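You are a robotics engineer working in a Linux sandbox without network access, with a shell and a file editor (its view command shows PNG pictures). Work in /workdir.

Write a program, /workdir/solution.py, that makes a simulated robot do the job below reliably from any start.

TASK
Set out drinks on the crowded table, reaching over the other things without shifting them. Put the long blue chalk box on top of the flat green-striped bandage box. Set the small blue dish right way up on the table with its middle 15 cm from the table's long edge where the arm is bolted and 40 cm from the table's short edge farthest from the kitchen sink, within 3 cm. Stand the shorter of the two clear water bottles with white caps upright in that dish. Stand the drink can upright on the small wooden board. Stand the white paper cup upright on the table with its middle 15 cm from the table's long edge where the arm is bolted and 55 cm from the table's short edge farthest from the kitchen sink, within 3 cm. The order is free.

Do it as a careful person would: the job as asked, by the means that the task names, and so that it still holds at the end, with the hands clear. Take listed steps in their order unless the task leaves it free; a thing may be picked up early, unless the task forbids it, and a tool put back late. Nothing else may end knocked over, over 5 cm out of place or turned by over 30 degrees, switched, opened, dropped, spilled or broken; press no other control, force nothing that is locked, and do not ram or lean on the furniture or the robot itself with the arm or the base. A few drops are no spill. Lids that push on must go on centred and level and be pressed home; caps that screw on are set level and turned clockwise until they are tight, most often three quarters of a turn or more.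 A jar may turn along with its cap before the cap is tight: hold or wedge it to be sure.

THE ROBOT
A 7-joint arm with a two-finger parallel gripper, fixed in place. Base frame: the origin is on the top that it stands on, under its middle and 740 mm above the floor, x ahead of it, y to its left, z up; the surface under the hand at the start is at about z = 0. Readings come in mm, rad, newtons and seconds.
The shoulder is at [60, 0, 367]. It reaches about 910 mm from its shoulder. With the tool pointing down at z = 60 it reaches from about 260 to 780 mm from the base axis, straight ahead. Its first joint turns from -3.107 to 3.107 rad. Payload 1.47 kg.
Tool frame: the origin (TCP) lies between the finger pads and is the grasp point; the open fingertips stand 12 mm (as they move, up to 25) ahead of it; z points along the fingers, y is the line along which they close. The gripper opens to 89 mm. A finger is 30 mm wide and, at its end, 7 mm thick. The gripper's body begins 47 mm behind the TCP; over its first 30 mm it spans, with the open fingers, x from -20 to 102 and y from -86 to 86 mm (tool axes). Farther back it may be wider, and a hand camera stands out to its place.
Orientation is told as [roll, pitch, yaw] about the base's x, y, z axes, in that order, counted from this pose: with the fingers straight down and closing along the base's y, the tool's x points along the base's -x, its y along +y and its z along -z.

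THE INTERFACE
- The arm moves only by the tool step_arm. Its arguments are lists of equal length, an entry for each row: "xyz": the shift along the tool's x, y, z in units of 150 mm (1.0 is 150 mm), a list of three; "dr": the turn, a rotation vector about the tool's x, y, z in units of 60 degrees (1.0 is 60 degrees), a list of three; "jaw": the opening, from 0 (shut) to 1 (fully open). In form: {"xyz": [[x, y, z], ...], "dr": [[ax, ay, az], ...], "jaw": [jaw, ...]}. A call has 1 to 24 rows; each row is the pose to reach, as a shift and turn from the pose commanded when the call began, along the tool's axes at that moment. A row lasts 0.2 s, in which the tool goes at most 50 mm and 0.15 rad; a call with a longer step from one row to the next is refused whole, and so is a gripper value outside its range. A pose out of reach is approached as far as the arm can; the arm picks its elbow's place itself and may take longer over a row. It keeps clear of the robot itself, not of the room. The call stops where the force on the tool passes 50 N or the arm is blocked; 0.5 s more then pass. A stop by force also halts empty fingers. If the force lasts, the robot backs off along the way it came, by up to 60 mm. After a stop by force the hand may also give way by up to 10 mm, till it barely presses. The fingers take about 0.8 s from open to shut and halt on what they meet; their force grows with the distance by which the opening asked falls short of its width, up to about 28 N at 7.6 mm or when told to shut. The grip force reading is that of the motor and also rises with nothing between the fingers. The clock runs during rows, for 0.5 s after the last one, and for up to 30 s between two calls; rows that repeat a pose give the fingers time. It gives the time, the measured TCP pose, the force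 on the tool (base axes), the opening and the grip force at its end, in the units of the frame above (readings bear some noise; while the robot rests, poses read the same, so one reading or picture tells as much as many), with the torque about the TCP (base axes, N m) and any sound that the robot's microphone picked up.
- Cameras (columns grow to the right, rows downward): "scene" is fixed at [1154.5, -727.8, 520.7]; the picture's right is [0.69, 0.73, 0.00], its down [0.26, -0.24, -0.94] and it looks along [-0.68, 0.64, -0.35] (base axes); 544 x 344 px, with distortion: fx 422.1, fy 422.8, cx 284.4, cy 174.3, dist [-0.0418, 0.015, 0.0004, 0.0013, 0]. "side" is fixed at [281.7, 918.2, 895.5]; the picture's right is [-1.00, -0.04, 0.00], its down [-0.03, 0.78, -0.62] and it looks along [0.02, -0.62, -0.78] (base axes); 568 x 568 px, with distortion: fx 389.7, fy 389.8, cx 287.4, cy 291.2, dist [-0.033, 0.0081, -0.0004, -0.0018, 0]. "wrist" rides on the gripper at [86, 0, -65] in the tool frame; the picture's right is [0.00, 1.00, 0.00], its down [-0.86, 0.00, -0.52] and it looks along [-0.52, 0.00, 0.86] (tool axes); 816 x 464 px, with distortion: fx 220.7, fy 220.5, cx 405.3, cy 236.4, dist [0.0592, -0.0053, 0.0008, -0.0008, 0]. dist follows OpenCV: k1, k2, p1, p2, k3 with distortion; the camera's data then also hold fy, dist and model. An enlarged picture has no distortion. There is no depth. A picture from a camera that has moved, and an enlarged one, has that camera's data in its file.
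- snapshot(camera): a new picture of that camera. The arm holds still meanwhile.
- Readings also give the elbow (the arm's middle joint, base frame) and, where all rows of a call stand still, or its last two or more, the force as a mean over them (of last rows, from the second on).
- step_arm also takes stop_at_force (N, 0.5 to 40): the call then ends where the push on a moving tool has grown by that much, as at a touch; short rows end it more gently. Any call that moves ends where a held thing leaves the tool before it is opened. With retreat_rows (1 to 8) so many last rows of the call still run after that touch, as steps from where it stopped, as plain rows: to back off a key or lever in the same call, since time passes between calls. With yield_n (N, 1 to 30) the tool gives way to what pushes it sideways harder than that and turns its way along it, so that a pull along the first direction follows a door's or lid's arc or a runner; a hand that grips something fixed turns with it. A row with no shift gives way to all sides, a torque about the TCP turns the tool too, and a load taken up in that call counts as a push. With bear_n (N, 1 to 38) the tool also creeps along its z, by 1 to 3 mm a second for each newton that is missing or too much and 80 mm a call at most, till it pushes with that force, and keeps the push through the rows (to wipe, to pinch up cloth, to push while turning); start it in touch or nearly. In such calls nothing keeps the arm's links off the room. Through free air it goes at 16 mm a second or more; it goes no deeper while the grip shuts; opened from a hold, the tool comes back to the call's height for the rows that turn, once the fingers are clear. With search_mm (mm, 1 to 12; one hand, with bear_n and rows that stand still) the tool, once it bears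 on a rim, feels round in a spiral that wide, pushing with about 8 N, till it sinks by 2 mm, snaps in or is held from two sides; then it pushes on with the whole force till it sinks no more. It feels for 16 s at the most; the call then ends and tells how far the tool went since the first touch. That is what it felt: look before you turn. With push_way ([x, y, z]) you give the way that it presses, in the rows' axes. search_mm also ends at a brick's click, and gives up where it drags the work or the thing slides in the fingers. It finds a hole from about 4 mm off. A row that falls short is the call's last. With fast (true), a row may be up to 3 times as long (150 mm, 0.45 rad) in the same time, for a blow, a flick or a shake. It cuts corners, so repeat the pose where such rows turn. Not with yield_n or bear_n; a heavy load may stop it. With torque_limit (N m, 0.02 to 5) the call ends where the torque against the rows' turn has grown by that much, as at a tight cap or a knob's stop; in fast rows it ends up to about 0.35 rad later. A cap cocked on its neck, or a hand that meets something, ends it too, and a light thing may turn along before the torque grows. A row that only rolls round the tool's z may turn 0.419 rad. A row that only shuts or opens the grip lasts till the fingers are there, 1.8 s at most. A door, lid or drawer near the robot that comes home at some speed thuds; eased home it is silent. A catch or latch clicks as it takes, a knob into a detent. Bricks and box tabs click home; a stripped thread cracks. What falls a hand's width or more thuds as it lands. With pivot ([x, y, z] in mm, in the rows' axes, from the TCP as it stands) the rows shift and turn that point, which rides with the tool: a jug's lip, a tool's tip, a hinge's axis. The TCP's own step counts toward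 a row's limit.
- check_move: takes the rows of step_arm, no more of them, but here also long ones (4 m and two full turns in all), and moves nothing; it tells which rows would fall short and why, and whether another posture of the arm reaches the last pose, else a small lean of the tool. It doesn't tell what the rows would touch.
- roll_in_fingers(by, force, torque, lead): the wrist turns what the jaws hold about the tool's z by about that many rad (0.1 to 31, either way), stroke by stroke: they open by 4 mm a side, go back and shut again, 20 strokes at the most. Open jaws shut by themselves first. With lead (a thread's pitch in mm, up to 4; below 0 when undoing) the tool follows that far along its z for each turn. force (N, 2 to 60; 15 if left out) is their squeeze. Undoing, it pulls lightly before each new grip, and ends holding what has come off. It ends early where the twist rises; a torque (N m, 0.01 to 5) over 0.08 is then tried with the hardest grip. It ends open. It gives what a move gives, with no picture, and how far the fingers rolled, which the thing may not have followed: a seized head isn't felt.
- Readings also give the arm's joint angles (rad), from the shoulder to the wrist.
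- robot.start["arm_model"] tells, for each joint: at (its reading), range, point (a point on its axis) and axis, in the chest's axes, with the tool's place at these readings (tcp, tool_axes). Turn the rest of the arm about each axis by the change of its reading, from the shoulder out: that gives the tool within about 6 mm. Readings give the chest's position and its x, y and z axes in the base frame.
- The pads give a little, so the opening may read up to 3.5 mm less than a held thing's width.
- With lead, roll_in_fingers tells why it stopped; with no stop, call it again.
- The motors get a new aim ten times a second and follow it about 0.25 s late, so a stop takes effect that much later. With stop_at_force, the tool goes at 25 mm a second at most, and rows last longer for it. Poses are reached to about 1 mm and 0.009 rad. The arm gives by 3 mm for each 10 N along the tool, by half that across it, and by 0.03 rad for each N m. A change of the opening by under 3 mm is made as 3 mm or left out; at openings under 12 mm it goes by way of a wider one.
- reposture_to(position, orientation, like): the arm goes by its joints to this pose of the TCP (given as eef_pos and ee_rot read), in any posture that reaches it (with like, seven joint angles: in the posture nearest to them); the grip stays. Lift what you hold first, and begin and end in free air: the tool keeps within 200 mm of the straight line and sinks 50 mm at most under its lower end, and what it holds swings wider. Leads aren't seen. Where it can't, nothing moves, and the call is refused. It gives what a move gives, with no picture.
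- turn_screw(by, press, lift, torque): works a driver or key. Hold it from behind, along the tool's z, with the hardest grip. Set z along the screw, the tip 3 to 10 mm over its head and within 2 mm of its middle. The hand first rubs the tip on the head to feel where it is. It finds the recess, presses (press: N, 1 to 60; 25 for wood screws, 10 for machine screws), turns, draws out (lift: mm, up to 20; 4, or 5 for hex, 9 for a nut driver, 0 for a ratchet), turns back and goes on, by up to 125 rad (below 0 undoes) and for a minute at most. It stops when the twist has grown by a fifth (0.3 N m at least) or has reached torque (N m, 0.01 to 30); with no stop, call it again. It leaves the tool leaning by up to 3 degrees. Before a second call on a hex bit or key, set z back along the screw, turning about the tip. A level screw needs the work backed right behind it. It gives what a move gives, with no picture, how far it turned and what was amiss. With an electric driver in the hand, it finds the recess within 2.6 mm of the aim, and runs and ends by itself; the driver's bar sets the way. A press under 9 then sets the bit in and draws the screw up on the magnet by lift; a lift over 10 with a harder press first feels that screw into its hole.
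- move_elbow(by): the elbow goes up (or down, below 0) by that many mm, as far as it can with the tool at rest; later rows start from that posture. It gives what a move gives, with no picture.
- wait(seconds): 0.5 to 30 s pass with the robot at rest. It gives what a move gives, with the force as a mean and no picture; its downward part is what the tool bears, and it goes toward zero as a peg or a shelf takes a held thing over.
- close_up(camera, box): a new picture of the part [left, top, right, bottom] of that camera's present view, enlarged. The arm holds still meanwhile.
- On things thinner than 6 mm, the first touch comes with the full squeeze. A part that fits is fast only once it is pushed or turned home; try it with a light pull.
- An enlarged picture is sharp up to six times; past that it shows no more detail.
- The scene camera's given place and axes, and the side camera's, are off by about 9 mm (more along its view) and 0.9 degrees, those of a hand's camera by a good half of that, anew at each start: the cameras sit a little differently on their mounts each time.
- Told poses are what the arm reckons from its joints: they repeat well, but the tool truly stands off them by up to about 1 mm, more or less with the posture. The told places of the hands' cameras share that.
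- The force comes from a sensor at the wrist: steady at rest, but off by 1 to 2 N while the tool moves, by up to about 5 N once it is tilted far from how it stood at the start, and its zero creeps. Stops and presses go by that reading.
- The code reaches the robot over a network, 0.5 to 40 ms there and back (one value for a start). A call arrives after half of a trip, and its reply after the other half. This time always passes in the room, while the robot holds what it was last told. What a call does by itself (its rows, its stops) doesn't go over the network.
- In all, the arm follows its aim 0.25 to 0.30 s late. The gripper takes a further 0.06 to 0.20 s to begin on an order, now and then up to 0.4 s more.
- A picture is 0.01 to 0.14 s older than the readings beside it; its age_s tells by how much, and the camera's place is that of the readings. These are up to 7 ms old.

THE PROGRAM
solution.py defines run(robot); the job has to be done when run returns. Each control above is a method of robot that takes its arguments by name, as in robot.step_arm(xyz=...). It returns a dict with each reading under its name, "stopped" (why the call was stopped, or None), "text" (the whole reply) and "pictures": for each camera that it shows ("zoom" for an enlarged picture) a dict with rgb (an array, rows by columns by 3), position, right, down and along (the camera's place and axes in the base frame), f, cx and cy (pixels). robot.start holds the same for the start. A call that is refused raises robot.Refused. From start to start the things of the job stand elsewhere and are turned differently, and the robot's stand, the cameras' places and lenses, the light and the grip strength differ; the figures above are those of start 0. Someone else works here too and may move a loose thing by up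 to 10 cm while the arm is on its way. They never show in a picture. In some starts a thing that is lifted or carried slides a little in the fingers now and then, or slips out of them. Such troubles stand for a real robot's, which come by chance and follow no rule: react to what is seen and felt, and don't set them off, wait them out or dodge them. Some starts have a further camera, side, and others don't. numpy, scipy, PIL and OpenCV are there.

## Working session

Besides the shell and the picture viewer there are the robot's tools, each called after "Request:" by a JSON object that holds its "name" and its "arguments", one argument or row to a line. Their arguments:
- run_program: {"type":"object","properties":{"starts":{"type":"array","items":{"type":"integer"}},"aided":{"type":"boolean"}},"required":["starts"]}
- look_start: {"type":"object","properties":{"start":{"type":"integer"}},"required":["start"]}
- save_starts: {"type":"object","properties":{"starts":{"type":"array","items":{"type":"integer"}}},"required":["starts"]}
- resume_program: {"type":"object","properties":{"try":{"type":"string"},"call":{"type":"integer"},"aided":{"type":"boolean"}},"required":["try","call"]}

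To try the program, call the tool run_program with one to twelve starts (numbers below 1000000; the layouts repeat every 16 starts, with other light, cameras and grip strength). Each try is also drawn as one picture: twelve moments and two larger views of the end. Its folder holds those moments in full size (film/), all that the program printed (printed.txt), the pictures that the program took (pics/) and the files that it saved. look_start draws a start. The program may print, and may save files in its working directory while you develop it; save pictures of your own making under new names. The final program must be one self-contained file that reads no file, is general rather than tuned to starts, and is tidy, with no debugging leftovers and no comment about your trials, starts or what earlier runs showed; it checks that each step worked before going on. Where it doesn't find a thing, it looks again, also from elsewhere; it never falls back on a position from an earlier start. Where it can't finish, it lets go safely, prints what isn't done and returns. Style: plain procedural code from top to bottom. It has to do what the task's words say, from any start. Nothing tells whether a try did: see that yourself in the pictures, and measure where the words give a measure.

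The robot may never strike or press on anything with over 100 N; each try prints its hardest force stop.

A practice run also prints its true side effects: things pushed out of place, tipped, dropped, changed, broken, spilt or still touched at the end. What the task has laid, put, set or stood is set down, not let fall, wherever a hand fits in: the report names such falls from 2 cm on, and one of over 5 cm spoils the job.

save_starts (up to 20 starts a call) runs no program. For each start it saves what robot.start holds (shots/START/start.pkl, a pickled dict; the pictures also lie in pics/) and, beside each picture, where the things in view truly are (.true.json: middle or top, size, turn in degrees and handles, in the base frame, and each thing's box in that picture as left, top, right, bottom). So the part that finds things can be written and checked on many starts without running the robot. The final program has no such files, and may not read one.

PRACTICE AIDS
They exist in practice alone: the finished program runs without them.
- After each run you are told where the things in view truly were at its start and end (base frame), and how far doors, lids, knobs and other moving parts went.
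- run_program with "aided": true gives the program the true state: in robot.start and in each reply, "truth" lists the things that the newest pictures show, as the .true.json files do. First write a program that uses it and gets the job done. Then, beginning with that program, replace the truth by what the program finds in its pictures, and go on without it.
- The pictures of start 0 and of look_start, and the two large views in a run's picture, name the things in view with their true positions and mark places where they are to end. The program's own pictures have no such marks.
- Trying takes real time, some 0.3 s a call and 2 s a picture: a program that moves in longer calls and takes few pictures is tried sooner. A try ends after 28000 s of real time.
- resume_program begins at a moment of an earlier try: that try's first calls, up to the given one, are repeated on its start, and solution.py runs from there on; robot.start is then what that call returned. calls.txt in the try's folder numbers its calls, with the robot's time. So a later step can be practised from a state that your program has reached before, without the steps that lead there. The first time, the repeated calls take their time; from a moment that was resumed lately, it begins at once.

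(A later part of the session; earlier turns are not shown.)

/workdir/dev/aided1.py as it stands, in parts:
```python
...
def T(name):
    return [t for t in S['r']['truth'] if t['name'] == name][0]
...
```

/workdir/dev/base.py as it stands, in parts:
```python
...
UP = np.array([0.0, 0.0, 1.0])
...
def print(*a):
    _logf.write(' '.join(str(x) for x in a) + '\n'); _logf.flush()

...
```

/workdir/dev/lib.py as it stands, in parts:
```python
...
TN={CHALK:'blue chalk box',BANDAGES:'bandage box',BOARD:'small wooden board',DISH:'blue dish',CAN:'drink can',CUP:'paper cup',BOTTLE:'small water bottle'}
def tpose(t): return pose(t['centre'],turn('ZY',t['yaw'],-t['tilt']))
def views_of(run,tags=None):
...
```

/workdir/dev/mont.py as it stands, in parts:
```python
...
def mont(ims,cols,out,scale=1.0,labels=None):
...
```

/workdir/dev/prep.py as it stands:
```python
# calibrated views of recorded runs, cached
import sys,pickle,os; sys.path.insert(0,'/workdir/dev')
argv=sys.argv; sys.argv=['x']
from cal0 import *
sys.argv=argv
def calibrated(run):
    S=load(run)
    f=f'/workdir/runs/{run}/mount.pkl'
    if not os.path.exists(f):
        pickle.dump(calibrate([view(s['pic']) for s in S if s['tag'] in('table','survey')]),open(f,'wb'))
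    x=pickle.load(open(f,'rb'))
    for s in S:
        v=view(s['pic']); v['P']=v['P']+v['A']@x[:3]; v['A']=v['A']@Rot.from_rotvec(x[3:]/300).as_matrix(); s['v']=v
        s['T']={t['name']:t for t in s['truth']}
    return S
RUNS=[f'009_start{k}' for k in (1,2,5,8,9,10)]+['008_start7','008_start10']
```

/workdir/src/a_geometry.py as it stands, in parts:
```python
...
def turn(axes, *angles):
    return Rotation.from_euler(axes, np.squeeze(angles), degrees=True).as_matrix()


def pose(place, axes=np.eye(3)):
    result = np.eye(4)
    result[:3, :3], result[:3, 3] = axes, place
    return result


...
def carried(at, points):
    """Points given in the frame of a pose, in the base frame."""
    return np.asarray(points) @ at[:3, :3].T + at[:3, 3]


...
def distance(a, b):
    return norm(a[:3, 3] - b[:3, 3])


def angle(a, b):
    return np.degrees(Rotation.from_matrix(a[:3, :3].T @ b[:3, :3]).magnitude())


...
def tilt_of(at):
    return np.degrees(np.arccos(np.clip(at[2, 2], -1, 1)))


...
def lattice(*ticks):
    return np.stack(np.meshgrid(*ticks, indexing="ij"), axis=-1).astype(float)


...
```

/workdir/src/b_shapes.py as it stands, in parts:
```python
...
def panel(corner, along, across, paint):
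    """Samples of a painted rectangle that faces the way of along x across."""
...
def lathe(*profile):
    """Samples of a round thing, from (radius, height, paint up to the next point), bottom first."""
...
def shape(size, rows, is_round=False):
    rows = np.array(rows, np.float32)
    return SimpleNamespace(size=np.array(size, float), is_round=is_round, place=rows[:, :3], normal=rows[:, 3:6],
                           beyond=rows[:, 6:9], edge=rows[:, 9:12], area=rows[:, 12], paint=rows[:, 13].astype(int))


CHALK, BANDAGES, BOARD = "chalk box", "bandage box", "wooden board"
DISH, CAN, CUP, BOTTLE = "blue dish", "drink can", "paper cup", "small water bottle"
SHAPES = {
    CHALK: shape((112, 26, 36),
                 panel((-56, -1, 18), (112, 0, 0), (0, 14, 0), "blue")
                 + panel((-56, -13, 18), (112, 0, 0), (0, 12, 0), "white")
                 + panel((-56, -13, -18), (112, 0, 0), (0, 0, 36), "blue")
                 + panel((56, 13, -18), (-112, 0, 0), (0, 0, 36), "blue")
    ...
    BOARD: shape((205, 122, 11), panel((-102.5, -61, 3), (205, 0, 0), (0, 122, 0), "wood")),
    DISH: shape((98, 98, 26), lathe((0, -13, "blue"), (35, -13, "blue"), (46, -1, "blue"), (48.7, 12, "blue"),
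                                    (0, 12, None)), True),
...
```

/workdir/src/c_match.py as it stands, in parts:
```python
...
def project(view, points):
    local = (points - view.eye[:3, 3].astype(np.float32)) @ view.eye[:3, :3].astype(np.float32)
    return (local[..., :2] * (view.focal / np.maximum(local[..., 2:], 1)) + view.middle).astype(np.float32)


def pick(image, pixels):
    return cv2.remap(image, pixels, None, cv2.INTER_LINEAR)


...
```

```bash
cd /workdir && python - <<'E'
s=open('src/b_shapes.py').read()
i=s.index('    DISH: shape(')
s=s[:i]+'''    DISH: shape((98, 98, 26), lathe((0, -13, "blue"), (34, -13, "blue"), (45, 2, "blue"), (48.7, 12, "blue"),
                                    (0, 12, None)), True),
    CAN: shape((53, 53, 106), lathe((0, -53, "steel"), (22, -53, "olive"), (25.5, -45, "olive"),
                                    (25.5, 40, "olive"), (21.3, 50, "steel"), (21, 53, "steel"), (0, 53, None)), True),
    CUP: shape((81, 81, 70), lathe((0, -35, "paper"), (27.5, -35, "paper"), (40, 31, "paper"), (42.5, 35, "paper"),
                                   (41, 37, "paper"), (0, 37, None)), True),
    BOTTLE: shape((50, 50, 126), lathe((24, -19, "navy"), (24, 24, None), (15, 56, "white"), (15, 68, "white"),
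                                       (0, 68, None)), True),
}


'''
open('src/b_shapes.py','w').write(s)
E
cat > src/d_search.py <<'E'
SLIDE = np.eye(6)[:3]                       # freedoms of a fit: shifts alone,
SLIDE_AND_SPIN = np.eye(6)[[0, 1, 2, 5]]    # with a turn about the upright,
ANY_WAY = np.eye(6)                         # or with tilts too


def best_views(views, place, count):
    """The views that show a place largest."""
    def scale(view):
        depth = (place - view.eye[:3, 3]) @ view.eye[:3, 2]
        clear = pick(view.clear, project(view, place + 25 * np.vstack([np.eye(3), -np.eye(3)])[None])).mean()
        return clear * view.focal / norm(place - view.eye[:3, 3]) if depth > 20 else 0
    return sorted(views, key=scale, reverse=True)[:count]


def refine(name, start, views, reach=4.0):
    """Fit closely; a tilt is taken only where it fits clearly better."""
    level = SLIDE if SHAPES[name].is_round and tilt_of(start) < 1 else SLIDE_AND_SPIN
    score, at = fit(name, start, views, reach * level, [reach, reach, 3, 2, 2, 1.5, 1, 1, 1, 1])
    tilted_score, tilted = fit(name, at, views, ANY_WAY * [2, 2, 3, 7, 7, 2], [3, 3, 2, 2, 2, 1.5, 1.5] + [1] * 7)
    return (tilted_score, tilted) if tilted_score > 1.07 * score else (score, at)


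def attitudes(name, fallen):
    """The ways in which a thing may rest."""
    yaws = range(0, 360, 15)
    if SHAPES[name].is_round:
        lying = [] if name == DISH else [turn("ZY", yaw, 79 if name == CUP else 90) for yaw in yaws]
        return [np.eye(3)] + (lying + [turn("x", 180)] if fallen else [])
    return [turn("ZX", yaw, roll) for yaw in yaws for roll in ((0, 90) if fallen and name == CHALK else (0,))]


def candidates(name, views, middle, reach, fallen, allowed):
    """Poses at which the space inside the thing shows its paints in all views, and the space round it does not."""
    thing, cell = SHAPES[name], 7.0
    ticks = np.arange(-reach - 160, reach + 160, cell)
    grid = lattice(middle[0] + ticks, middle[1] + ticks, np.arange(-14, 220, cell)).astype(np.float32)
    paints, which = np.unique(thing.paint, return_inverse=True)
    total, count = 0.0, 0.5
    for view in views:
        pixels = project(view, grid.reshape(len(ticks), -1, 3))
        clear = pick(view.clear, pixels).astype(np.float32)
        total = total + np.array([pick(view.paints[paint], pixels) for paint in paints]) * clear
        count = count + clear
    volume = (total / (255 * count)).reshape(len(paints), -1)
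    strides = np.array([grid.shape[1] * grid.shape[2], grid.shape[2], 1])
    grid = grid.reshape(-1, 3)
    cells = np.flatnonzero(volume.sum(axis=0) > 0.2)
    cells = cells[(norm(grid[cells, :2] - middle[:2], axis=1) < reach) & allowed(grid[cells])]
    random, found = np.random.default_rng(0), []
    for axes in attitudes(name, fallen):
        foot = grid[cells, 2] - np.abs(axes[2]) @ thing.size / 2
        spots = cells[(foot > -16) & (foot < 70)]
        chance = np.float64(thing.area * (thing.normal @ axes[2] > -0.4))
        some = random.choice(len(chance), 60, p=chance / chance.sum())
        offsets = thing.place[some] @ axes.T
        outward = offsets * [1, 1, 0] + [0.1, 0, 0]
        outward /= norm(outward, axis=1)[:, None]
        ring = outward * (1 / np.abs(outward @ axes / (thing.size / 2 + 12)).max(axis=1))[:, None] + offsets * UP
        inside, outside = (volume[which[some], spots[:, None] + np.rint(points / cell).astype(int) @ strides]
                           for points in (0.9 * offsets, ring))
        merit = np.sqrt(inside).mean(axis=1) ** 2 - 0.6 * outside.mean(axis=1)
        found += [(merit[k], grid[spots[k]], axes) for k in np.argsort(-merit)[:1500]]
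    found.sort(key=lambda entry: -entry[0])
    places, turns = np.array([entry[1] for entry in found]), np.array([entry[2] for entry in found])
    poses = []
    while len(places) and len(poses) < (40 if fallen else 20):
        poses.append(pose(places[0], turns[0]))
        other = (norm(places - places[0], axis=1) > 22) | (norm(turns - turns[0], axis=(1, 2)) > 0.9)
        places, turns = places[other], turns[other]
    return poses


def search(name, views, middle, reach, fallen, allowed):
    """Scores and poses of the best fits within reach of a place, the best first."""
    rough = [fit(name, at, best_views(views, at[:3, 3], 5), 7 * SLIDE_AND_SPIN, [7, 5, 4, 3, 2.5], 50)
             for at in candidates(name, views, middle, reach, fallen, allowed)]
    rough.sort(key=lambda entry: -entry[0])
    fine = [refine(name, at, best_views(views, at[:3, 3], 6), 3) for _, at in rough[:5]]
    return sorted(fine, key=lambda entry: -entry[0])


E
cat > tmp/t1.py <<'E'
exec(open('/workdir/dev/lib.py').read())
for run in RUNS:
    V=views_of(run,['table','survey']);T=V[0].T;st=T['bare table strip'];tb=pose(st['top'],turn('z',st['yaw']))@pose([630,120,0])
    def allowed(X):
        q=carried(inv(tb),X);return (q[:,0]<20)&(q[:,1]<20)&(q[:,1]>-850)
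    print(run)
    for n in SHAPES:
        t0=time.time();tp=tpose(T[TN[n]])
        C=candidates(n,V,carried(tb,[-450,-400,0]),600,False,allowed)
        rough=[fit(n,at,best_views(V,at[:3,3],5),7*SLIDE_AND_SPIN,[7,5,4,3,2.5],50) for at in C]
        good=[k for k,(s,a) in enumerate(rough) if distance(a,tp)<12]
        rough.sort(key=lambda e:-e[0]);t1=time.time()-t0
        s,a=max([refine(n,at,best_views(V,at[:3,3],6),3) for _,at in rough[:5]],key=lambda e:e[0])
        o=[e for e in rough if distance(e[1],tp)>40]
        so,ao=refine(n,o[0][1],best_views(V,o[0][1][:3,3],6),3) if o else (0,tp)
        print(f'  {n:19s}{t1:4.1f}s good{str(good[:3]):12s} {s:.2f} err',(a-tp)[:3,3].round(1),'tilt',round(tilt_of(a)),'ang',0 if SHAPES[n].is_round else round(angle(a,tp),1),f'other {so:.2f}',carried(inv(tb),ao[:3,3]).round())
E
python tmp/t1.py
```

```text
009_start1
  chalk box           2.6s good[]           0.28 err [45.  31.2 10.7] tilt 14 ang 36.0 other 0.28 [-277. -355.   54.]
  bandage box         1.4s good[0, 1, 2]    0.75 err [ 0.4 -0.7  1. ] tilt 0 ang 0.3 other 0.00 [ -81. -336.   31.]
  wooden board        1.3s good[4]          0.33 err [ 2.1 -0.2 -1.9] tilt 0 ang 179.7 other 0.23 [-960. -592.   62.]
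  blue dish           1.0s good[0, 1, 2]    0.72 err [2.4 1.3 0.2] tilt 0 ang 0 other 0.35 [ -41. -345.   14.]
  drink can           1.8s good[0, 1, 8]    0.54 err [ 2.4  0.1 -0.2] tilt 0 ang 0 other 0.26 [ -74. -438.   52.]
  paper cup           1.2s good[0, 1, 3]    0.63 err [1.2 0.3 2.5] tilt 0 ang 0 other 0.34 [-453. -481.   33.]
  small water bottle  1.3s good[0, 1, 7]    0.63 err [ 3.6 -0.2  2. ] tilt 0 ang 0 other 0.43 [ -36. -555.  109.]
009_start2
  chalk box           3.1s good[]           0.39 err [32.9 33.9 13.3] tilt 16 ang 3.3 other 0.39 [-285. -345.   56.]
  bandage box         1.4s good[0, 1, 2]    0.78 err [-2.1  2.1 -0.8] tilt 0 ang 0.1 other 0.00 [ -83. -336.   31.]
  wooden board        1.4s good[]           0.30 err [-12.4  -8.6  -6.1] tilt 0 ang 180.0 other 0.27 [-359. -341.    3.]
  blue dish           0.9s good[0, 1, 2]    0.74 err [-0.1  2.8 -0.4] tilt 0 ang 0 other 0.00 [-243. -338.   24.]
  drink can           1.2s good[0, 1, 2]    0.54 err [-0.8  2.4 -0.9] tilt 0 ang 0 other 0.26 [ -91. -435.   28.]
  paper cup           1.0s good[0, 1, 4]    0.63 err [-0.4  2.4  0.7] tilt 0 ang 0 other 0.38 [-453. -478.   30.]
  small water bottle  1.2s good[0, 1, 4]    0.67 err [-0.2  2.8  1.2] tilt 0 ang 0 other 0.48 [ -36. -552.  107.]
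009_start5
  chalk box           2.3s good[]           0.41 err [33.1 30.  13. ] tilt 16 ang 0.6 other 0.41 [-288. -348.   56.]
  bandage box         1.2s good[0, 1, 2]    0.77 err [-3.5 -1.6 -1.7] tilt 0 ang 0.5 other 0.00 [ -83. -336.   31.]
  wooden board        1.1s good[]           0.28 err [-191.2 -709.9   73.7] tilt 24 ang 137.2 other 0.26 [-347. -381.    4.]
  blue dish           0.9s good[0, 1, 2]    0.75 err [-1.7 -0.9 -0.7] tilt 0 ang 0 other 0.00 [-243. -338.   24.]
  drink can           1.4s good[0, 1, 4]    0.56 err [-1.8 -1.4 -0.7] tilt 0 ang 0 other 0.29 [ -96. -437.   31.]
  paper cup           1.0s good[0, 1, 2]    0.62 err [-2.  -1.  -0.1] tilt 0 ang 0 other 0.61 [-360. -745.   80.]
  small water bottle  1.0s good[0, 1, 3]    0.65 err [-1.5 -0.9 -0.1] tilt 0 ang 0 other 0.46 [ -40. -553.  107.]
009_start8
  chalk box           1.9s good[]           0.57 err [-1.  -0.7  0.1] tilt 16 ang 1.2 other 0.57 [-332. -347.   43.]
  bandage box         1.2s good[0, 1, 2]    0.72 err [-2.5  0.5 -0.3] tilt 0 ang 0.1 other 0.00 [ -82. -336.   31.]
  wooden board        1.1s good[12]         0.37 err [-692.4 -274.7   -6.4] tilt 19 ang 19.1 other 0.35 [-971. -615.    2.]
  blue dish           0.9s good[0, 1, 2]    0.74 err [-0.5  0.1 -0.2] tilt 0 ang 0 other 0.00 [-242. -338.   24.]
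  drink can           1.2s good[0, 1, 2]    0.57 err [-1.1  0.1 -0.8] tilt 0 ang 0 other 0.26 [ -79. -428.   63.]
  paper cup           0.9s good[0, 1, 2]    0.65 err [-1.4  0.   0.6] tilt 0 ang 0 other 0.36 [-456. -479.   32.]
  small water bottle  1.0s good[0, 1, 6]    0.65 err [-0.6 -0.8  0.5] tilt 0 ang 0 other 0.44 [ -39. -553.  109.]
009_start9
  chalk box           1.9s good[]           0.32 err [ 1.5 66.6 14. ] tilt 10 ang 6.1 other 0.27 [-277. -355.   46.]
  bandage box         1.1s good[0, 1, 2]    0.76 err [-3.  -0.6 -2.2] tilt 0 ang 0.4 other 0.00 [ -82. -336.   31.]
  wooden board        1.1s good[8]          0.33 err [-2.1  0.5 -3.4] tilt 0 ang 179.7 other 0.22 [-932. -608.   44.]
  blue dish           0.8s good[0, 1, 2]    0.73 err [-3.   2.1 -1.6] tilt 0 ang 0 other 0.00 [-242. -338.   24.]
  drink can           1.2s good[0, 1, 11]   0.49 err [-1.1  1.3 -2.8] tilt 0 ang 0 other 0.28 [ -93. -434.   29.]
  paper cup           0.9s good[0, 1, 2]    0.58 err [-2.7  1.4  0.4] tilt 0 ang 0 other 0.37 [-456. -571.   48.]
  small water bottle  1.0s good[0, 1, 3]    0.66 err [-2.   1.6 -0.1] tilt 0 ang 0 other 0.43 [ -36. -551.  106.]
009_start10
  chalk box           2.1s good[]           0.55 err [ 1.3  0.2 -0.5] tilt 16 ang 1.0 other 0.26 [-290. -349.   64.]
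  bandage box         1.1s good[0, 1, 2]    0.74 err [-0.3  1.  -1.5] tilt 0 ang 0.3 other 0.00 [ -82. -336.   31.]
  wooden board        1.0s good[14]         0.36 err [ 0.3  0.5 -5. ] tilt 0 ang 179.9 other 0.34 [-965. -626.    1.]
  blue dish           0.8s good[0, 1, 2]    0.74 err [ 1.7  0.8 -1.3] tilt 0 ang 0 other 0.00 [-242. -338.   24.]
  drink can           1.2s good[0, 1, 2]    0.54 err [ 0.5  0.8 -1.8] tilt 0 ang 0 other 0.26 [ -77. -428.   63.]
  paper cup           0.9s good[0, 1, 2]    0.69 err [0.5 0.8 0. ] tilt 0 ang 0 other 0.40 [-456. -480.   31.]
  small water bottle  1.0s good[0, 2, 9]    0.65 err [ 1.4  0.  -0.4] tilt 0 ang 0 other 0.46 [ -37. -552.  107.]
008_start7
  chalk box           2.1s good[]           0.38 err [56.9 -2.2 16.6] tilt 15 ang 1.2 other 0.38 [-274. -348.   60.]
  bandage box         1.1s good[0, 1, 2]    0.79 err [-1.8  1.2 -0.4] tilt 0 ang 0.2 other 0.00 [ -82. -336.   31.]
  wooden board        1.1s good[1, 2, 13]   0.38 err [-0.3 -0.3 -2.8] tilt 0 ang 179.9 other 0.27 [-344. -382.    4.]
  blue dish           0.8s good[0, 1, 2]    0.75 err [ 0.5  0.8 -0.1] tilt 0 ang 0 other 0.38 [ -35. -333.    8.]
  drink can           1.3s good[0, 1, 2]    0.54 err [ 0.2  0.1 -1. ] tilt 0 ang 0 other 0.30 [ -64. -429.   34.]
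  paper cup           1.0s good[0, 1, 2]    0.66 err [ 0.3  0.9 -0.2] tilt 0 ang 0 other 0.38 [-454. -479.   31.]
  small water bottle  1.0s good[0, 1, 6]    0.59 err [0.2 0.2 0.7] tilt 0 ang 0 other 0.41 [ -38. -553.  109.]
008_start10
  chalk box           2.2s good[]           0.29 err [ 61.6 -11.1  17.6] tilt 20 ang 21.2 other 0.27 [-246. -345.   56.]
  bandage box         1.1s good[0, 1, 2]    0.70 err [-0.9  1.4 -0.4] tilt 0 ang 0.0 other 0.00 [ -82. -336.   31.]
  wooden board        1.1s good[1, 18]      0.36 err [ 0.1  0.8 -2.1] tilt 0 ang 179.8 other 0.30 [-1040.  -584.    56.]
  blue dish           0.9s good[0, 1, 2]    0.75 err [1.2 1.4 0.5] tilt 0 ang 0 other 0.00 [-242. -338.   24.]
  drink can           1.3s good[0, 1, 2]    0.53 err [1.2 2.  1.1] tilt 0 ang 0 other 0.26 [ -85. -432.   65.]
  paper cup           1.0s good[0, 1, 2]    0.67 err [-0.2  1.5  0.2] tilt 0 ang 0 other 0.37 [-454. -479.   33.]
  small water bottle  1.0s good[0, 1, 7]    0.64 err [0.7 0.6 2.1] tilt 0 ang 0 other 0.41 [ -37. -552.  108.]
```

```bash
cd /workdir && python - <<'E'
s=open('src/d_search.py').read()
i=s.index('def attitudes')
s=s[:i]+'''def attitudes(name, fallen):
    """The ways in which a thing may rest."""
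    yaws = range(0, 360, 15)
    if name == CHALK:
        rests = list(product((-15, 0, 15), (0, 90) if fallen else (0,))) + ([(90, 0)] if fallen else [])
        return [turn("ZYX", yaw, pitch, roll) for yaw in yaws for pitch, roll in rests]
    if not SHAPES[name].is_round:
        return [turn("z", yaw) for yaw in yaws]
    lying = [turn("ZY", yaw, {CUP: 79, DISH: 25}.get(name, 90)) for yaw in yaws]
    return [np.eye(3)] + (lying + [turn("x", 180)] if fallen else [])


def candidates(name, views, middle, reach, fallen, allowed):
    """Poses at which the thing's surface shows its paints in all views, and the space round it does not."""
    thing, cell = SHAPES[name], 6.0
    ticks = np.arange(-reach - 160, reach + 160, cell)
    grid = lattice(middle[0] + ticks, middle[1] + ticks, np.arange(-24, 100 + min(thing.size[[0, 2]].max(), 126), cell))
    strides = np.array([grid.shape[1] * grid.shape[2], grid.shape[2], 1])
    grid = grid.reshape(len(ticks), -1, 3).astype(np.float32)
    paints, which = np.unique(thing.paint, return_inverse=True)
    total, count = 0.0, 0.5
    for view in views:
        pixels = project(view, grid)
        clear = pick(view.clear, pixels).astype(np.float32)
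        total = total + np.array([pick(view.paints[paint], pixels) for paint in paints]) * clear
        count = count + clear
    volume, grid = (total / (255 * count)).reshape(len(paints), -1), grid.reshape(-1, 3)
    cells = np.flatnonzero(volume[np.bincount(which, thing.area).argmax()] > 0.15)
    cells = cells[(norm(grid[cells, :2] - middle[:2], axis=1) < reach) & allowed(grid[cells])]
    random, turns, found = np.random.default_rng(0), np.array(attitudes(name, fallen)), []
    for number, axes in enumerate(turns):
        foot = grid[cells, 2] - np.abs(axes[2]) @ thing.size / 2
        spots = cells[(foot > -14) & (foot < (20 if name == BOARD else 70))]
        chance = thing.area * np.maximum(thing.normal @ axes[2] + 0.25, 0)
        some = random.choice(len(chance), 60, p=chance / chance.sum())
        offsets = thing.place[some] @ axes.T
        outward = offsets * [1, 1, 0] + [0.1, 0, 0]
        ring = outward / np.abs(outward @ axes / (thing.size / 2 + 12)).max(axis=1)[:, None] + offsets * UP
        inside, outside = (volume[which[some], spots[:, None] + np.rint(points / cell).astype(int) @ strides]
                           for points in (0.92 * offsets, ring))
        shown = [(inside - 0.6 * outside)[:, which[some] == k].mean(axis=1) for k in set(which[some])]
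        merit = np.mean(shown, axis=0) + 0.5 * np.min(shown, axis=0)
        found.append(np.c_[merit, grid[spots], np.full(len(spots), number)][np.argsort(-merit)[:3000]])
    found, poses = np.vstack(found), []
    while len(found) and len(poses) < (40 if fallen else 24):
        best = found[found[:, 0].argmax()]
        poses.append(pose(best[1:4], turns[int(best[4])]))
        unlike = norm(turns - turns[int(best[4])], axis=(1, 2)) > 0.9
        found = found[(norm(found[:, 1:4] - best[1:4], axis=1) > 22) | unlike[found[:, 4].astype(int)]]
    return poses


def search(name, views, middle, reach, fallen, allowed):
    """Scores and poses of the best fits within reach of a place, the best first."""
    rough = [fit(name, at, best_views(views, at[:3, 3], 5), 6 * SLIDE_AND_SPIN, [7, 5, 4, 3, 2.5], 50)
             for at in candidates(name, views, middle, reach, fallen, allowed)]
    rough.sort(key=lambda entry: -entry[0])
    fine = [refine(name, at, best_views(views, at[:3, 3], 6), 3) for _, at in rough[:5]]
    return sorted(fine, key=lambda entry: -entry[0])


'''
open('src/d_search.py','w').write(s)
s=open('src/b_shapes.py').read()
s=s.replace('''                 + panel((-56, -13, -18), (112, 0, 0), (0, 0, 36), "blue")''','''                 + panel((-56, 1, -18), (112, 0, 0), (0, -14, 0), "blue")
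                 + panel((-56, 13, -18), (112, 0, 0), (0, -12, 0), "white")
                 + panel((-56, -13, -18), (112, 0, 0), (0, 0, 36), "blue")''')
open('src/b_shapes.py','w').write(s)
E
sed -i 's/7\*SLIDE/6*SLIDE/' tmp/t1.py; python tmp/t1.py | sort -s -k1,2 | cut -c1-140 | grep -v ^00 | awk 'NR<=8&&NR%4==0 || NR>8&&NR<=16&&NR%4==0 || NR>16'
```

```text
  bandage box         1.3s good[0, 1, 2]    0.72 err [-2.5  0.5 -0.4] tilt 0 ang 0.1 other 0.00 [ -82. -336.   31.]
  bandage box         1.4s good[0, 1, 2]    0.70 err [-0.9  1.4 -0.4] tilt 0 ang 0.0 other 0.00 [ -82. -336.   31.]
  blue dish           1.1s good[0, 1, 2]    0.74 err [-0.4  0.3 -0.2] tilt 0 ang 0 other 0.27 [ -77. -341.   28.]
  blue dish           1.1s good[0, 1, 2]    0.75 err [1.1 1.3 0.5] tilt 0 ang 0 other 0.33 [ -44. -361.   40.]
  chalk box           2.0s good[0, 3, 9]    0.55 err [ 3.1 -0.6  1.4] tilt 16 ang 0.8 other 0.54 [-329. -348.   44.]
  chalk box           1.9s good[2, 8, 16]   0.54 err [0.8 2.  0.2] tilt 16 ang 0.4 other 0.40 [-284. -346.   56.]
  chalk box           1.9s good[1, 7]       0.54 err [-1.  -1.3  0.4] tilt 15 ang 1.0 other 0.30 [-267. -356.   43.]
  chalk box           1.8s good[0, 4, 13]   0.57 err [-0.9 -0.3 -0.3] tilt 15 ang 1.0 other 0.57 [-332. -346.   43.]
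  chalk box           1.9s good[0, 20]      0.52 err [-1.7  0.8 -0.4] tilt 15 ang 1.0 other 0.41 [-305. -346.   49.]
  chalk box           1.9s good[0, 4, 12]   0.56 err [ 1.3  0.6 -1.1] tilt 16 ang 0.6 other 0.56 [-330. -345.   42.]
  chalk box           2.0s good[1, 10, 20]  0.55 err [ 0.  -0.3  1.2] tilt 15 ang 1.0 other 0.54 [-331. -345.   44.]
  chalk box           2.0s good[0, 5, 18]   0.52 err [0.9 0.8 1.3] tilt 15 ang 1.0 other 0.28 [-276. -326.   37.]
  drink can           1.6s good[0, 1, 6]    0.54 err [ 2.3  0.2 -0.1] tilt 0 ang 0 other 0.22 [-792. -281.   52.]
  drink can           1.6s good[0, 4, 10]   0.54 err [-0.8  2.4 -1.5] tilt 0 ang 0 other 0.36 [-852. -263.  108.]
  drink can           1.6s good[0, 1, 11]   0.56 err [-1.8 -1.3 -0.5] tilt 0 ang 0 other 0.28 [-867. -255.   91.]
  drink can           1.7s good[0, 1, 3]    0.57 err [-1.2  0.  -0.9] tilt 0 ang 0 other 0.27 [-684.   -8.   50.]
  drink can           1.7s good[0, 1, 6]    0.49 err [-1.1  1.2 -2.9] tilt 0 ang 0 other 0.25 [-620. -229.   59.]
  drink can           1.7s good[0, 1, 2]    0.54 err [ 0.5  0.9 -2.1] tilt 0 ang 0 other 0.26 [-683.  -11.   48.]
  drink can           1.8s good[0, 1, 2]    0.54 err [ 0.2  0.  -0.9] tilt 0 ang 0 other 0.27 [-736. -151.   43.]
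  drink can           1.7s good[0, 1, 2]    0.53 err [1.2 1.9 1. ] tilt 0 ang 0 other 0.25 [-622. -226.  144.]
  paper cup           1.2s good[0, 1, 2]    0.63 err [1.2 0.3 2.7] tilt 0 ang 0 other 0.33 [-453. -480.   33.]
  paper cup           1.3s good[0, 1, 3]    0.63 err [-0.5  2.4  0.8] tilt 0 ang 0 other 0.41 [-457. -572.   45.]
  paper cup           1.2s good[0, 1, 2]    0.62 err [-2.1 -1.   0.1] tilt 0 ang 0 other 0.55 [-357. -743.   83.]
  paper cup           1.3s good[0, 1, 2]    0.65 err [-1.3 -0.4  0.1] tilt 0 ang 0 other 0.36 [-456. -479.   32.]
  paper cup           1.2s good[0, 1, 2]    0.58 err [-2.7  1.4  0.4] tilt 0 ang 0 other 0.36 [-456. -571.   48.]
  paper cup           1.2s good[0, 1, 2]    0.69 err [ 0.5  0.6 -0.5] tilt 0 ang 0 other 0.38 [-454. -480.   29.]
  paper cup           1.2s good[0, 1, 2]    0.66 err [ 0.3  0.9 -0.1] tilt 0 ang 0 other 0.38 [-455. -478.   32.]
  paper cup           1.3s good[0, 1, 2]    0.67 err [-0.1  1.6  0.3] tilt 0 ang 0 other 0.38 [-760. -781.   34.]
  small water bottle  1.3s good[0, 1, 3]    0.63 err [3.4 0.  2.1] tilt 0 ang 0 other 0.43 [ -36. -555.  109.]
  small water bottle  1.2s good[0, 1, 4]    0.67 err [-0.3  2.8  1.2] tilt 0 ang 0 other 0.48 [ -36. -552.  107.]
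  small water bottle  1.3s good[0, 1, 5]    0.65 err [-1.6 -0.6  0.3] tilt 0 ang 0 other 0.46 [ -40. -553.  107.]
  small water bottle  1.3s good[0, 1, 5]    0.65 err [-0.7 -0.6  0.7] tilt 0 ang 0 other 0.44 [ -39. -553.  108.]
  small water bottle  1.3s good[0, 1, 7]    0.66 err [-1.9  1.6 -0.2] tilt 0 ang 0 other 0.43 [ -36. -551.  107.]
  small water bottle  1.3s good[0, 1, 2]    0.65 err [ 1.5 -0.1 -0.5] tilt 0 ang 0 other 0.46 [ -37. -552.  107.]
  small water bottle  1.3s good[0, 1, 3]    0.59 err [ 0.4  0.2 -0. ] tilt 0 ang 0 other 0.41 [ -38. -553.  109.]
  small water bottle  1.4s good[0, 1, 2]    0.64 err [0.9 0.9 1.4] tilt 0 ang 0 other 0.41 [ -37. -552.  108.]
  wooden board        1.3s good[10, 19, 23] 0.33 err [ 2.1 -0.1 -1.8] tilt 0 ang 0.4 other 0.25 [-359. -344.    3.]
  wooden board        1.3s good[12]         0.35 err [-1.2  2.2 -2.7] tilt 0 ang 0.6 other 0.27 [-359. -341.    3.]
  wooden board        1.3s good[7, 11, 16]  0.35 err [-2.8 -1.2 -2.7] tilt 0 ang 179.6 other 0.27 [-361. -342.    4.]
  wooden board        1.3s good[16]         0.36 err [-673.6 -272.2    1.4] tilt 15 ang 25.4 other 0.29 [-987. -626.   27.]
  wooden board        1.3s good[2, 20]      0.33 err [-2.1  0.5 -3.4] tilt 0 ang 179.7 other 0.23 [-343. -380.    2.]
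  wooden board        1.3s good[7]          0.36 err [ 0.2  0.5 -5. ] tilt 0 ang 179.8 other 0.25 [-361. -342.    0.]
  wooden board        1.4s good[1, 10, 20]  0.38 err [-0.3 -0.3 -2.8] tilt 0 ang 0.1 other 0.28 [-357. -342.    5.]
  wooden board        1.5s good[0, 5, 11]   0.36 err [ 0.1  0.8 -2.1] tilt 0 ang 179.8 other 0.24 [-343. -382.    4.]
```

```bash
cd /workdir && cat > src/e_table.py <<'E'
# ---------------------------------------------------------------- the table and its clutter

CELL = 4.0
MAP_FROM, MAP_TO = np.array([-1000.0, -880.0]), np.array([100.0, 40.0])    # in the table's frame


def smoothed(cost):
    """Semi-global matching: each cell's cost of each height, with that of steps from its neighbours."""
    total = np.zeros_like(cost)
    for quarter in range(4):
        rows, out = np.rot90(cost, quarter), np.rot90(total, quarter)
        run = np.zeros_like(rows[0])
        for k, row in enumerate(rows):
            run = row + np.minimum(np.minimum(run, ndimage.minimum_filter1d(run, 3) + P1), P2)
            run -= run.min(axis=1, keepdims=True)
            out[k] += run
    return total

P1,P2,PW,BIAS=0.06,0.5,3,0.0003
def height_map(views, table):
    """For each cell of the table, the height at which the views agree best."""
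    levels = np.arange(0, 220, 5)
    ground = carried(table, lattice(*map(np.arange, MAP_FROM, MAP_TO, (CELL, CELL)), [0])[:, :, 0])
    images = []
    for view in views:
        image = cv2.GaussianBlur(view.colours, (0, 0), 1.0)
        detail = image[..., 2] - cv2.GaussianBlur(image[..., 2], (0, 0), 5)
        images.append(np.dstack([image, detail]) * np.float32([14, 10, 2, 9]))
    cost = []
    for level in levels:
        points = np.float32(ground + level * UP)
        looks, weights = [], []
        for view, image in zip(views, images):
            pixels, sight = project(view, points), np.float32(view.eye[:3, 3]) - points
            looks.append(pick(image, pixels))
            weights.append(pick(view.clear, pixels) * (sight[..., 2] ** 2 / (sight ** 2 @ np.ones(3, np.float32))) ** (PW/2))
        total, count = 0.006, 0.01
        for a, b in combinations(range(len(views)), 2):
            gap, weight = np.square(looks[a] - looks[b]) @ np.ones(4, np.float32), weights[a] * weights[b]
            total, count = total + weight * gap / (1 + gap), count + weight
        cost.append(total / count + BIAS * level)
    return ndimage.median_filter(levels[smoothed(np.dstack(cost)).argmin(axis=2)], 5).astype(float)


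E
cat > tmp/t2.py <<'E'
exec(open('/workdir/dev/lib.py').read())
def showmap(H): return cv2.resize(cv2.applyColorMap(np.clip(H.T[::-1]*1.25,0,255).astype(np.uint8),cv2.COLORMAP_TURBO),None,fx=2.4,fy=2.4,interpolation=0)
out=[]
for run in (RUNS[0],RUNS[3],RUNS[4]):
    V=views_of(run,['table','survey']);T=V[0].T;st=T['bare table strip'];tb=pose(st['top'],turn('z',st['yaw']))@pose([630,120,0])
    t=time.time();H=height_map(V,tb);print(time.time()-t)
    G=carried(tb, lattice(*map(np.arange, MAP_FROM, MAP_TO, (CELL, CELL)), [0])[:, :, 0])+H[...,None]*UP
    c=np.nanmedian([np.where(pick(v.clear,project(v,G))[...,None]>0,pick(v.rgb,project(v,G)),np.nan) for v in V],0)
    out+=[showmap(H),cv2.resize(np.nan_to_num(c).astype(np.uint8).transpose(1,0,2)[::-1,:,::-1],None,fx=2.4,fy=2.4)]
mont(out,2,'/workdir/tmp/a.png')
E
python tmp/t2.py 2>&1 | grep -v -i warn
```

```text
  c=np.nanmedian([np.where(pick(v.clear,project(v,G))[...,None]>0,pick(v.rgb,project(v,G)),np.nan) for v in V],0)
2.1806511878967285
2.0581746101379395
2.1305644512176514
```

View /workdir/tmp/a.png

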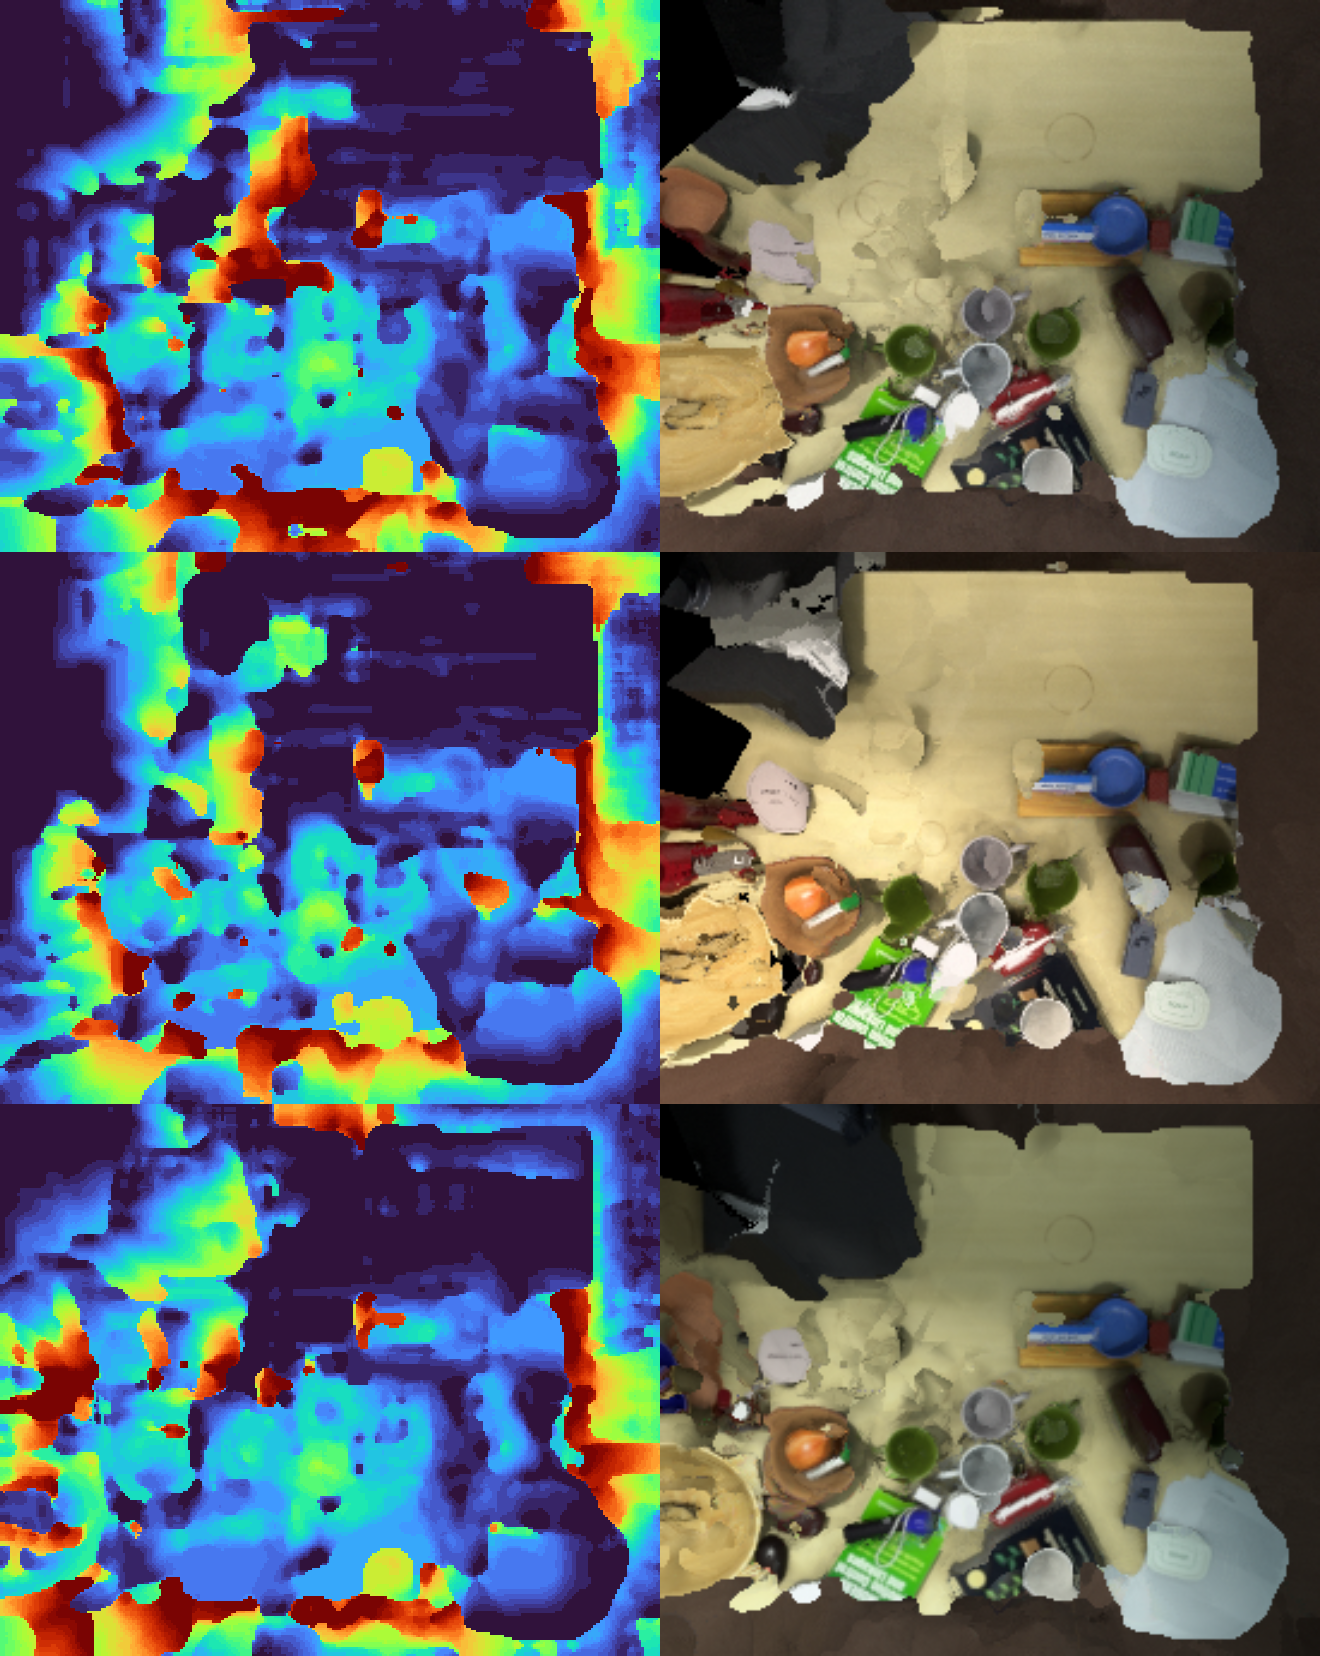

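```bash
cd /workdir && python - <<'E'
s=open('src/b_shapes.py').read()
s=s.replace('''    "wood":''','''    "floor": ((0.16, 0.16, -1.5), (0.07, 0.1, 1.0)),
    "wood":''')
open('src/b_shapes.py','w').write(s)
s=open('src/e_table.py').read()
i=s.index('P1,P2,PW')
s=s[:i]+'''P1,P2,PW,BIAS,BG=0.06,0.5,3,0.0004,0.9
def height_map(views, table):
    """For each cell of the table, the height at which the views agree best and show no table or floor behind."""
    levels = np.arange(0, 160, 5)
    ground = carried(table, lattice(*map(np.arange, MAP_FROM, MAP_TO, (CELL, CELL)), [0])[:, :, 0])
    images, backdrops, cost = [], [view.paints[:2].max(axis=0) for view in views], []
    for view in views:
        image = cv2.GaussianBlur(view.colours, (0, 0), 1.0)
        detail = image[..., 2] - cv2.GaussianBlur(image[..., 2], (0, 0), 5)
        images.append(np.dstack([image, detail]) * np.float32([14, 10, 2, 9]))
    for level in levels:
        points = np.float32(ground + level * UP)
        looks, weights, empty = [], [], 0
        for view, image, backdrop in zip(views, images, backdrops):
            pixels, sight = project(view, points), np.float32(view.eye[:3, 3]) - points
            looks.append(pick(image, pixels))
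            weights.append(pick(view.clear, pixels) * (sight[..., 2] ** 2 / (sight ** 2 @ np.ones(3, np.float32))) ** (PW/2))
            empty = empty + weights[-1] * pick(backdrop, pixels) / 255
        total, count = 0.006, 0.01
        for a, b in combinations(range(len(views)), 2):
            gap, weight = np.square(looks[a] - looks[b]) @ np.ones(4, np.float32), weights[a] * weights[b]
            total, count = total + weight * gap / (1 + gap), count + weight
        cost.append(total / count + BIAS * level + BG * min(level / 15, 1) * empty / (sum(weights) + 0.01))
    return ndimage.median_filter(levels[smoothed(np.dstack(cost)).argmin(axis=2)], 5).astype(float)


'''
open('src/e_table.py','w').write(s)
E
python tmp/t2.py 2>&1 | grep -v -i warn
```

```text
  c=np.nanmedian([np.where(pick(v.clear,project(v,G))[...,None]>0,pick(v.rgb,project(v,G)),np.nan) for v in V],0)
1.7589366436004639
2.1023330688476562
2.0958118438720703
```

View /workdir/tmp/a.png

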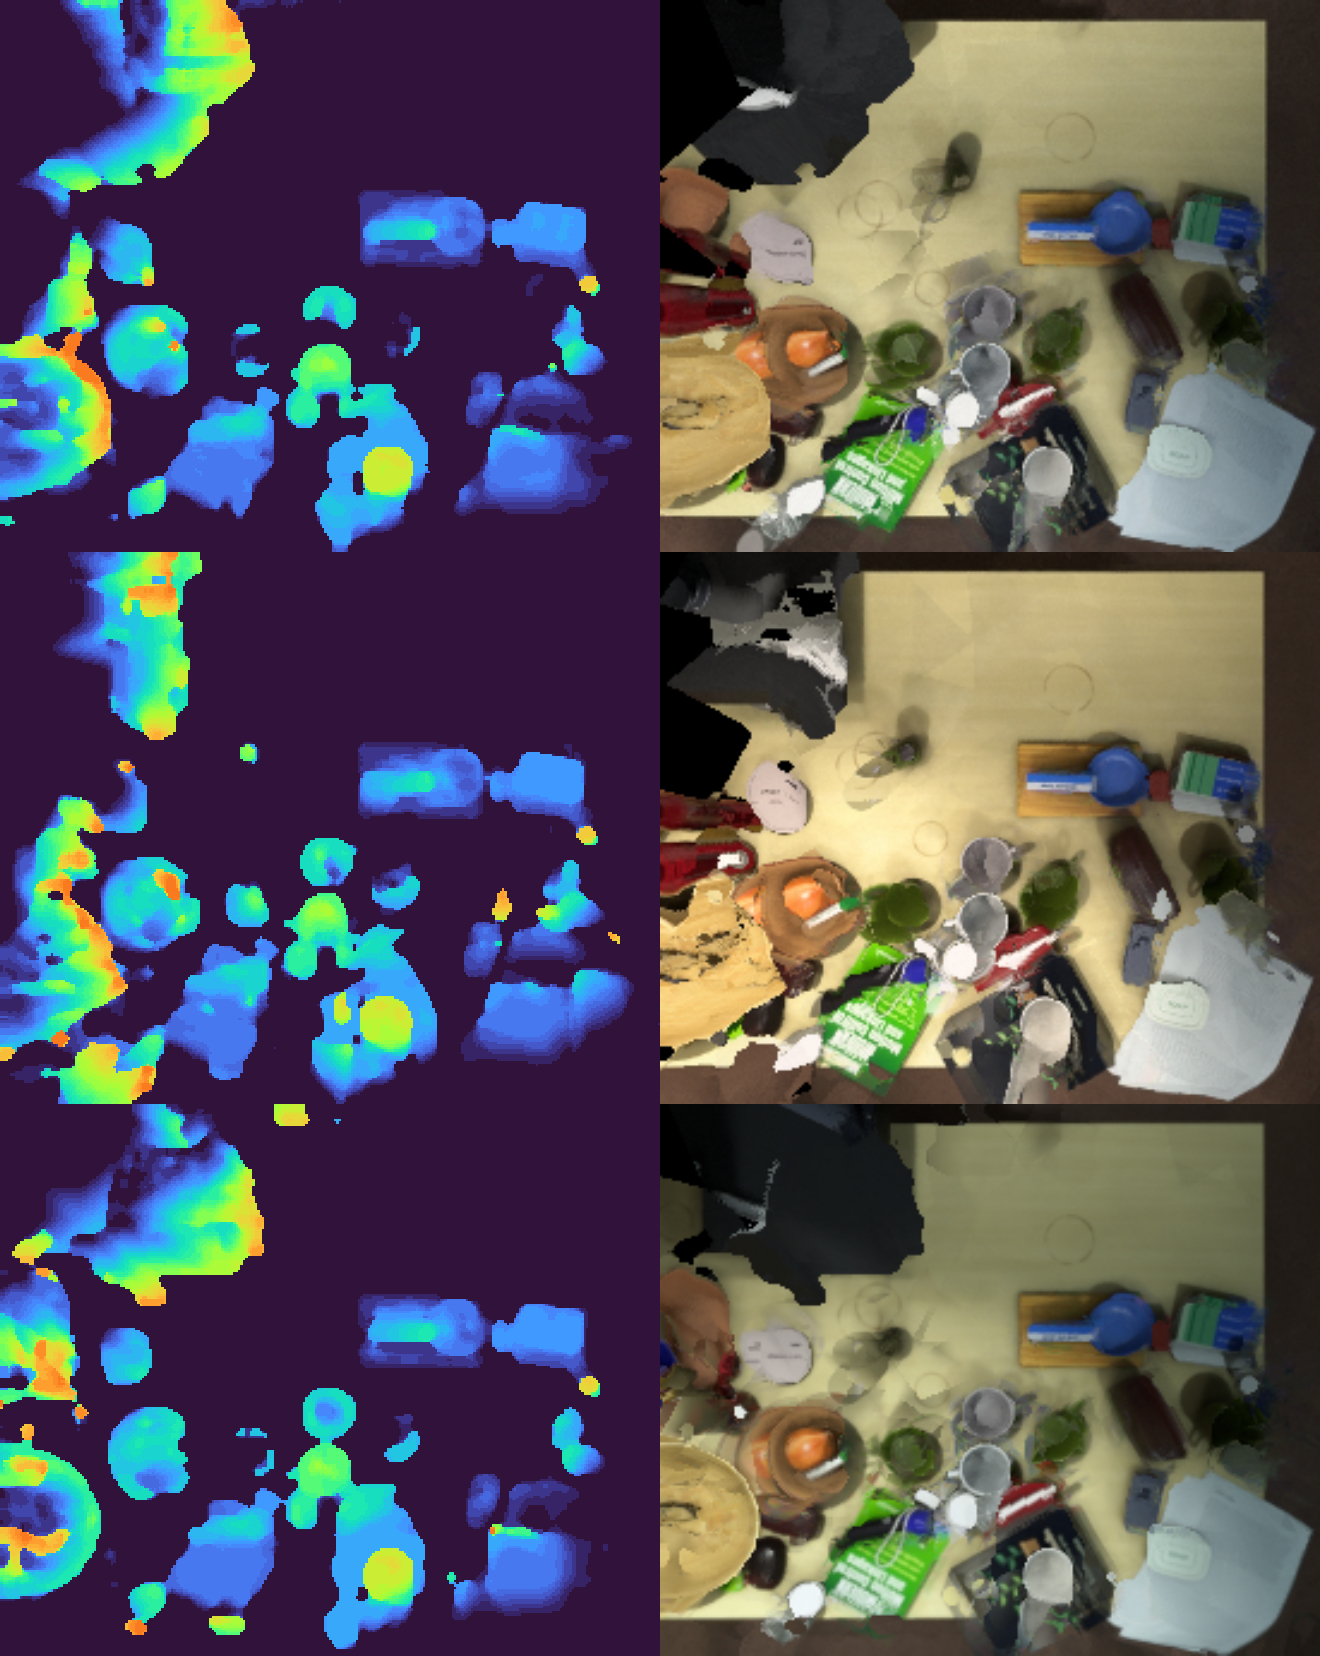

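```bash
cd /workdir && python - <<'E'
s=open('src/e_table.py').read()
s=s.replace('''        cost.append(total / count + BIAS * level + BG * min(level / 15, 1) * empty / (sum(weights) + 0.01))
''','''        empty = empty / (sum(weights) + 0.01)
        if level == 0:
            covered = np.clip(1 - 3 * empty, 0, 1) * (sum(weights) > 0.3)
        raised = min(level / 15, 1)
        cost.append(total / count + BG * raised * empty + BG2 * (1 - raised) * covered + BIAS * np.abs(level - 55 * covered))
''').replace("P1,P2,PW,BIAS,BG=0.06,0.5,3,0.0004,0.9","P1,P2,PW,BIAS,BG,BG2=0.06,0.5,3,0.0012,0.6,0.15")
open('src/e_table.py','w').write(s)
E
sed -i 's/for run in (RUNS\[0\],RUNS\[3\],RUNS\[4\])/for run in (RUNS[0],RUNS[3])/' tmp/t2.py; python tmp/t2.py 2>&1 | grep -v -i warn; python - <<'E'
exec(open('/workdir/dev/lib.py').read())
out=[]
for run in (RUNS[0],RUNS[3],RUNS[4]):
    V=views_of(run)
    for v in best_views(V,np.array([160,200,20.]),3):
        im=(255*(v.rgb[:,:,::-1]/255)**.5).astype(np.uint8)
        X=lattice(np.arange(300,-100,-1.),np.arange(350,-100,-1.),[0])[:,:,0]
        o=pick(im,project(v,X))
        for a in range(0,450,50):
            for b in range(0,400,50): cv2.circle(o,(a,b),3 if (a==350 or b==300) else 1,(0,0,255),-1)
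        cv2.putText(o,str(v.eye[:3,3].round()),(4,16),0,.5,(255,0,0));out.append(o)
mont(out,3,'/workdir/tmp/b.png')
E
```

```text
  c=np.nanmedian([np.where(pick(v.clear,project(v,G))[...,None]>0,pick(v.rgb,project(v,G)),np.nan) for v in V],0)
2.1505157947540283
2.0289101600646973
```

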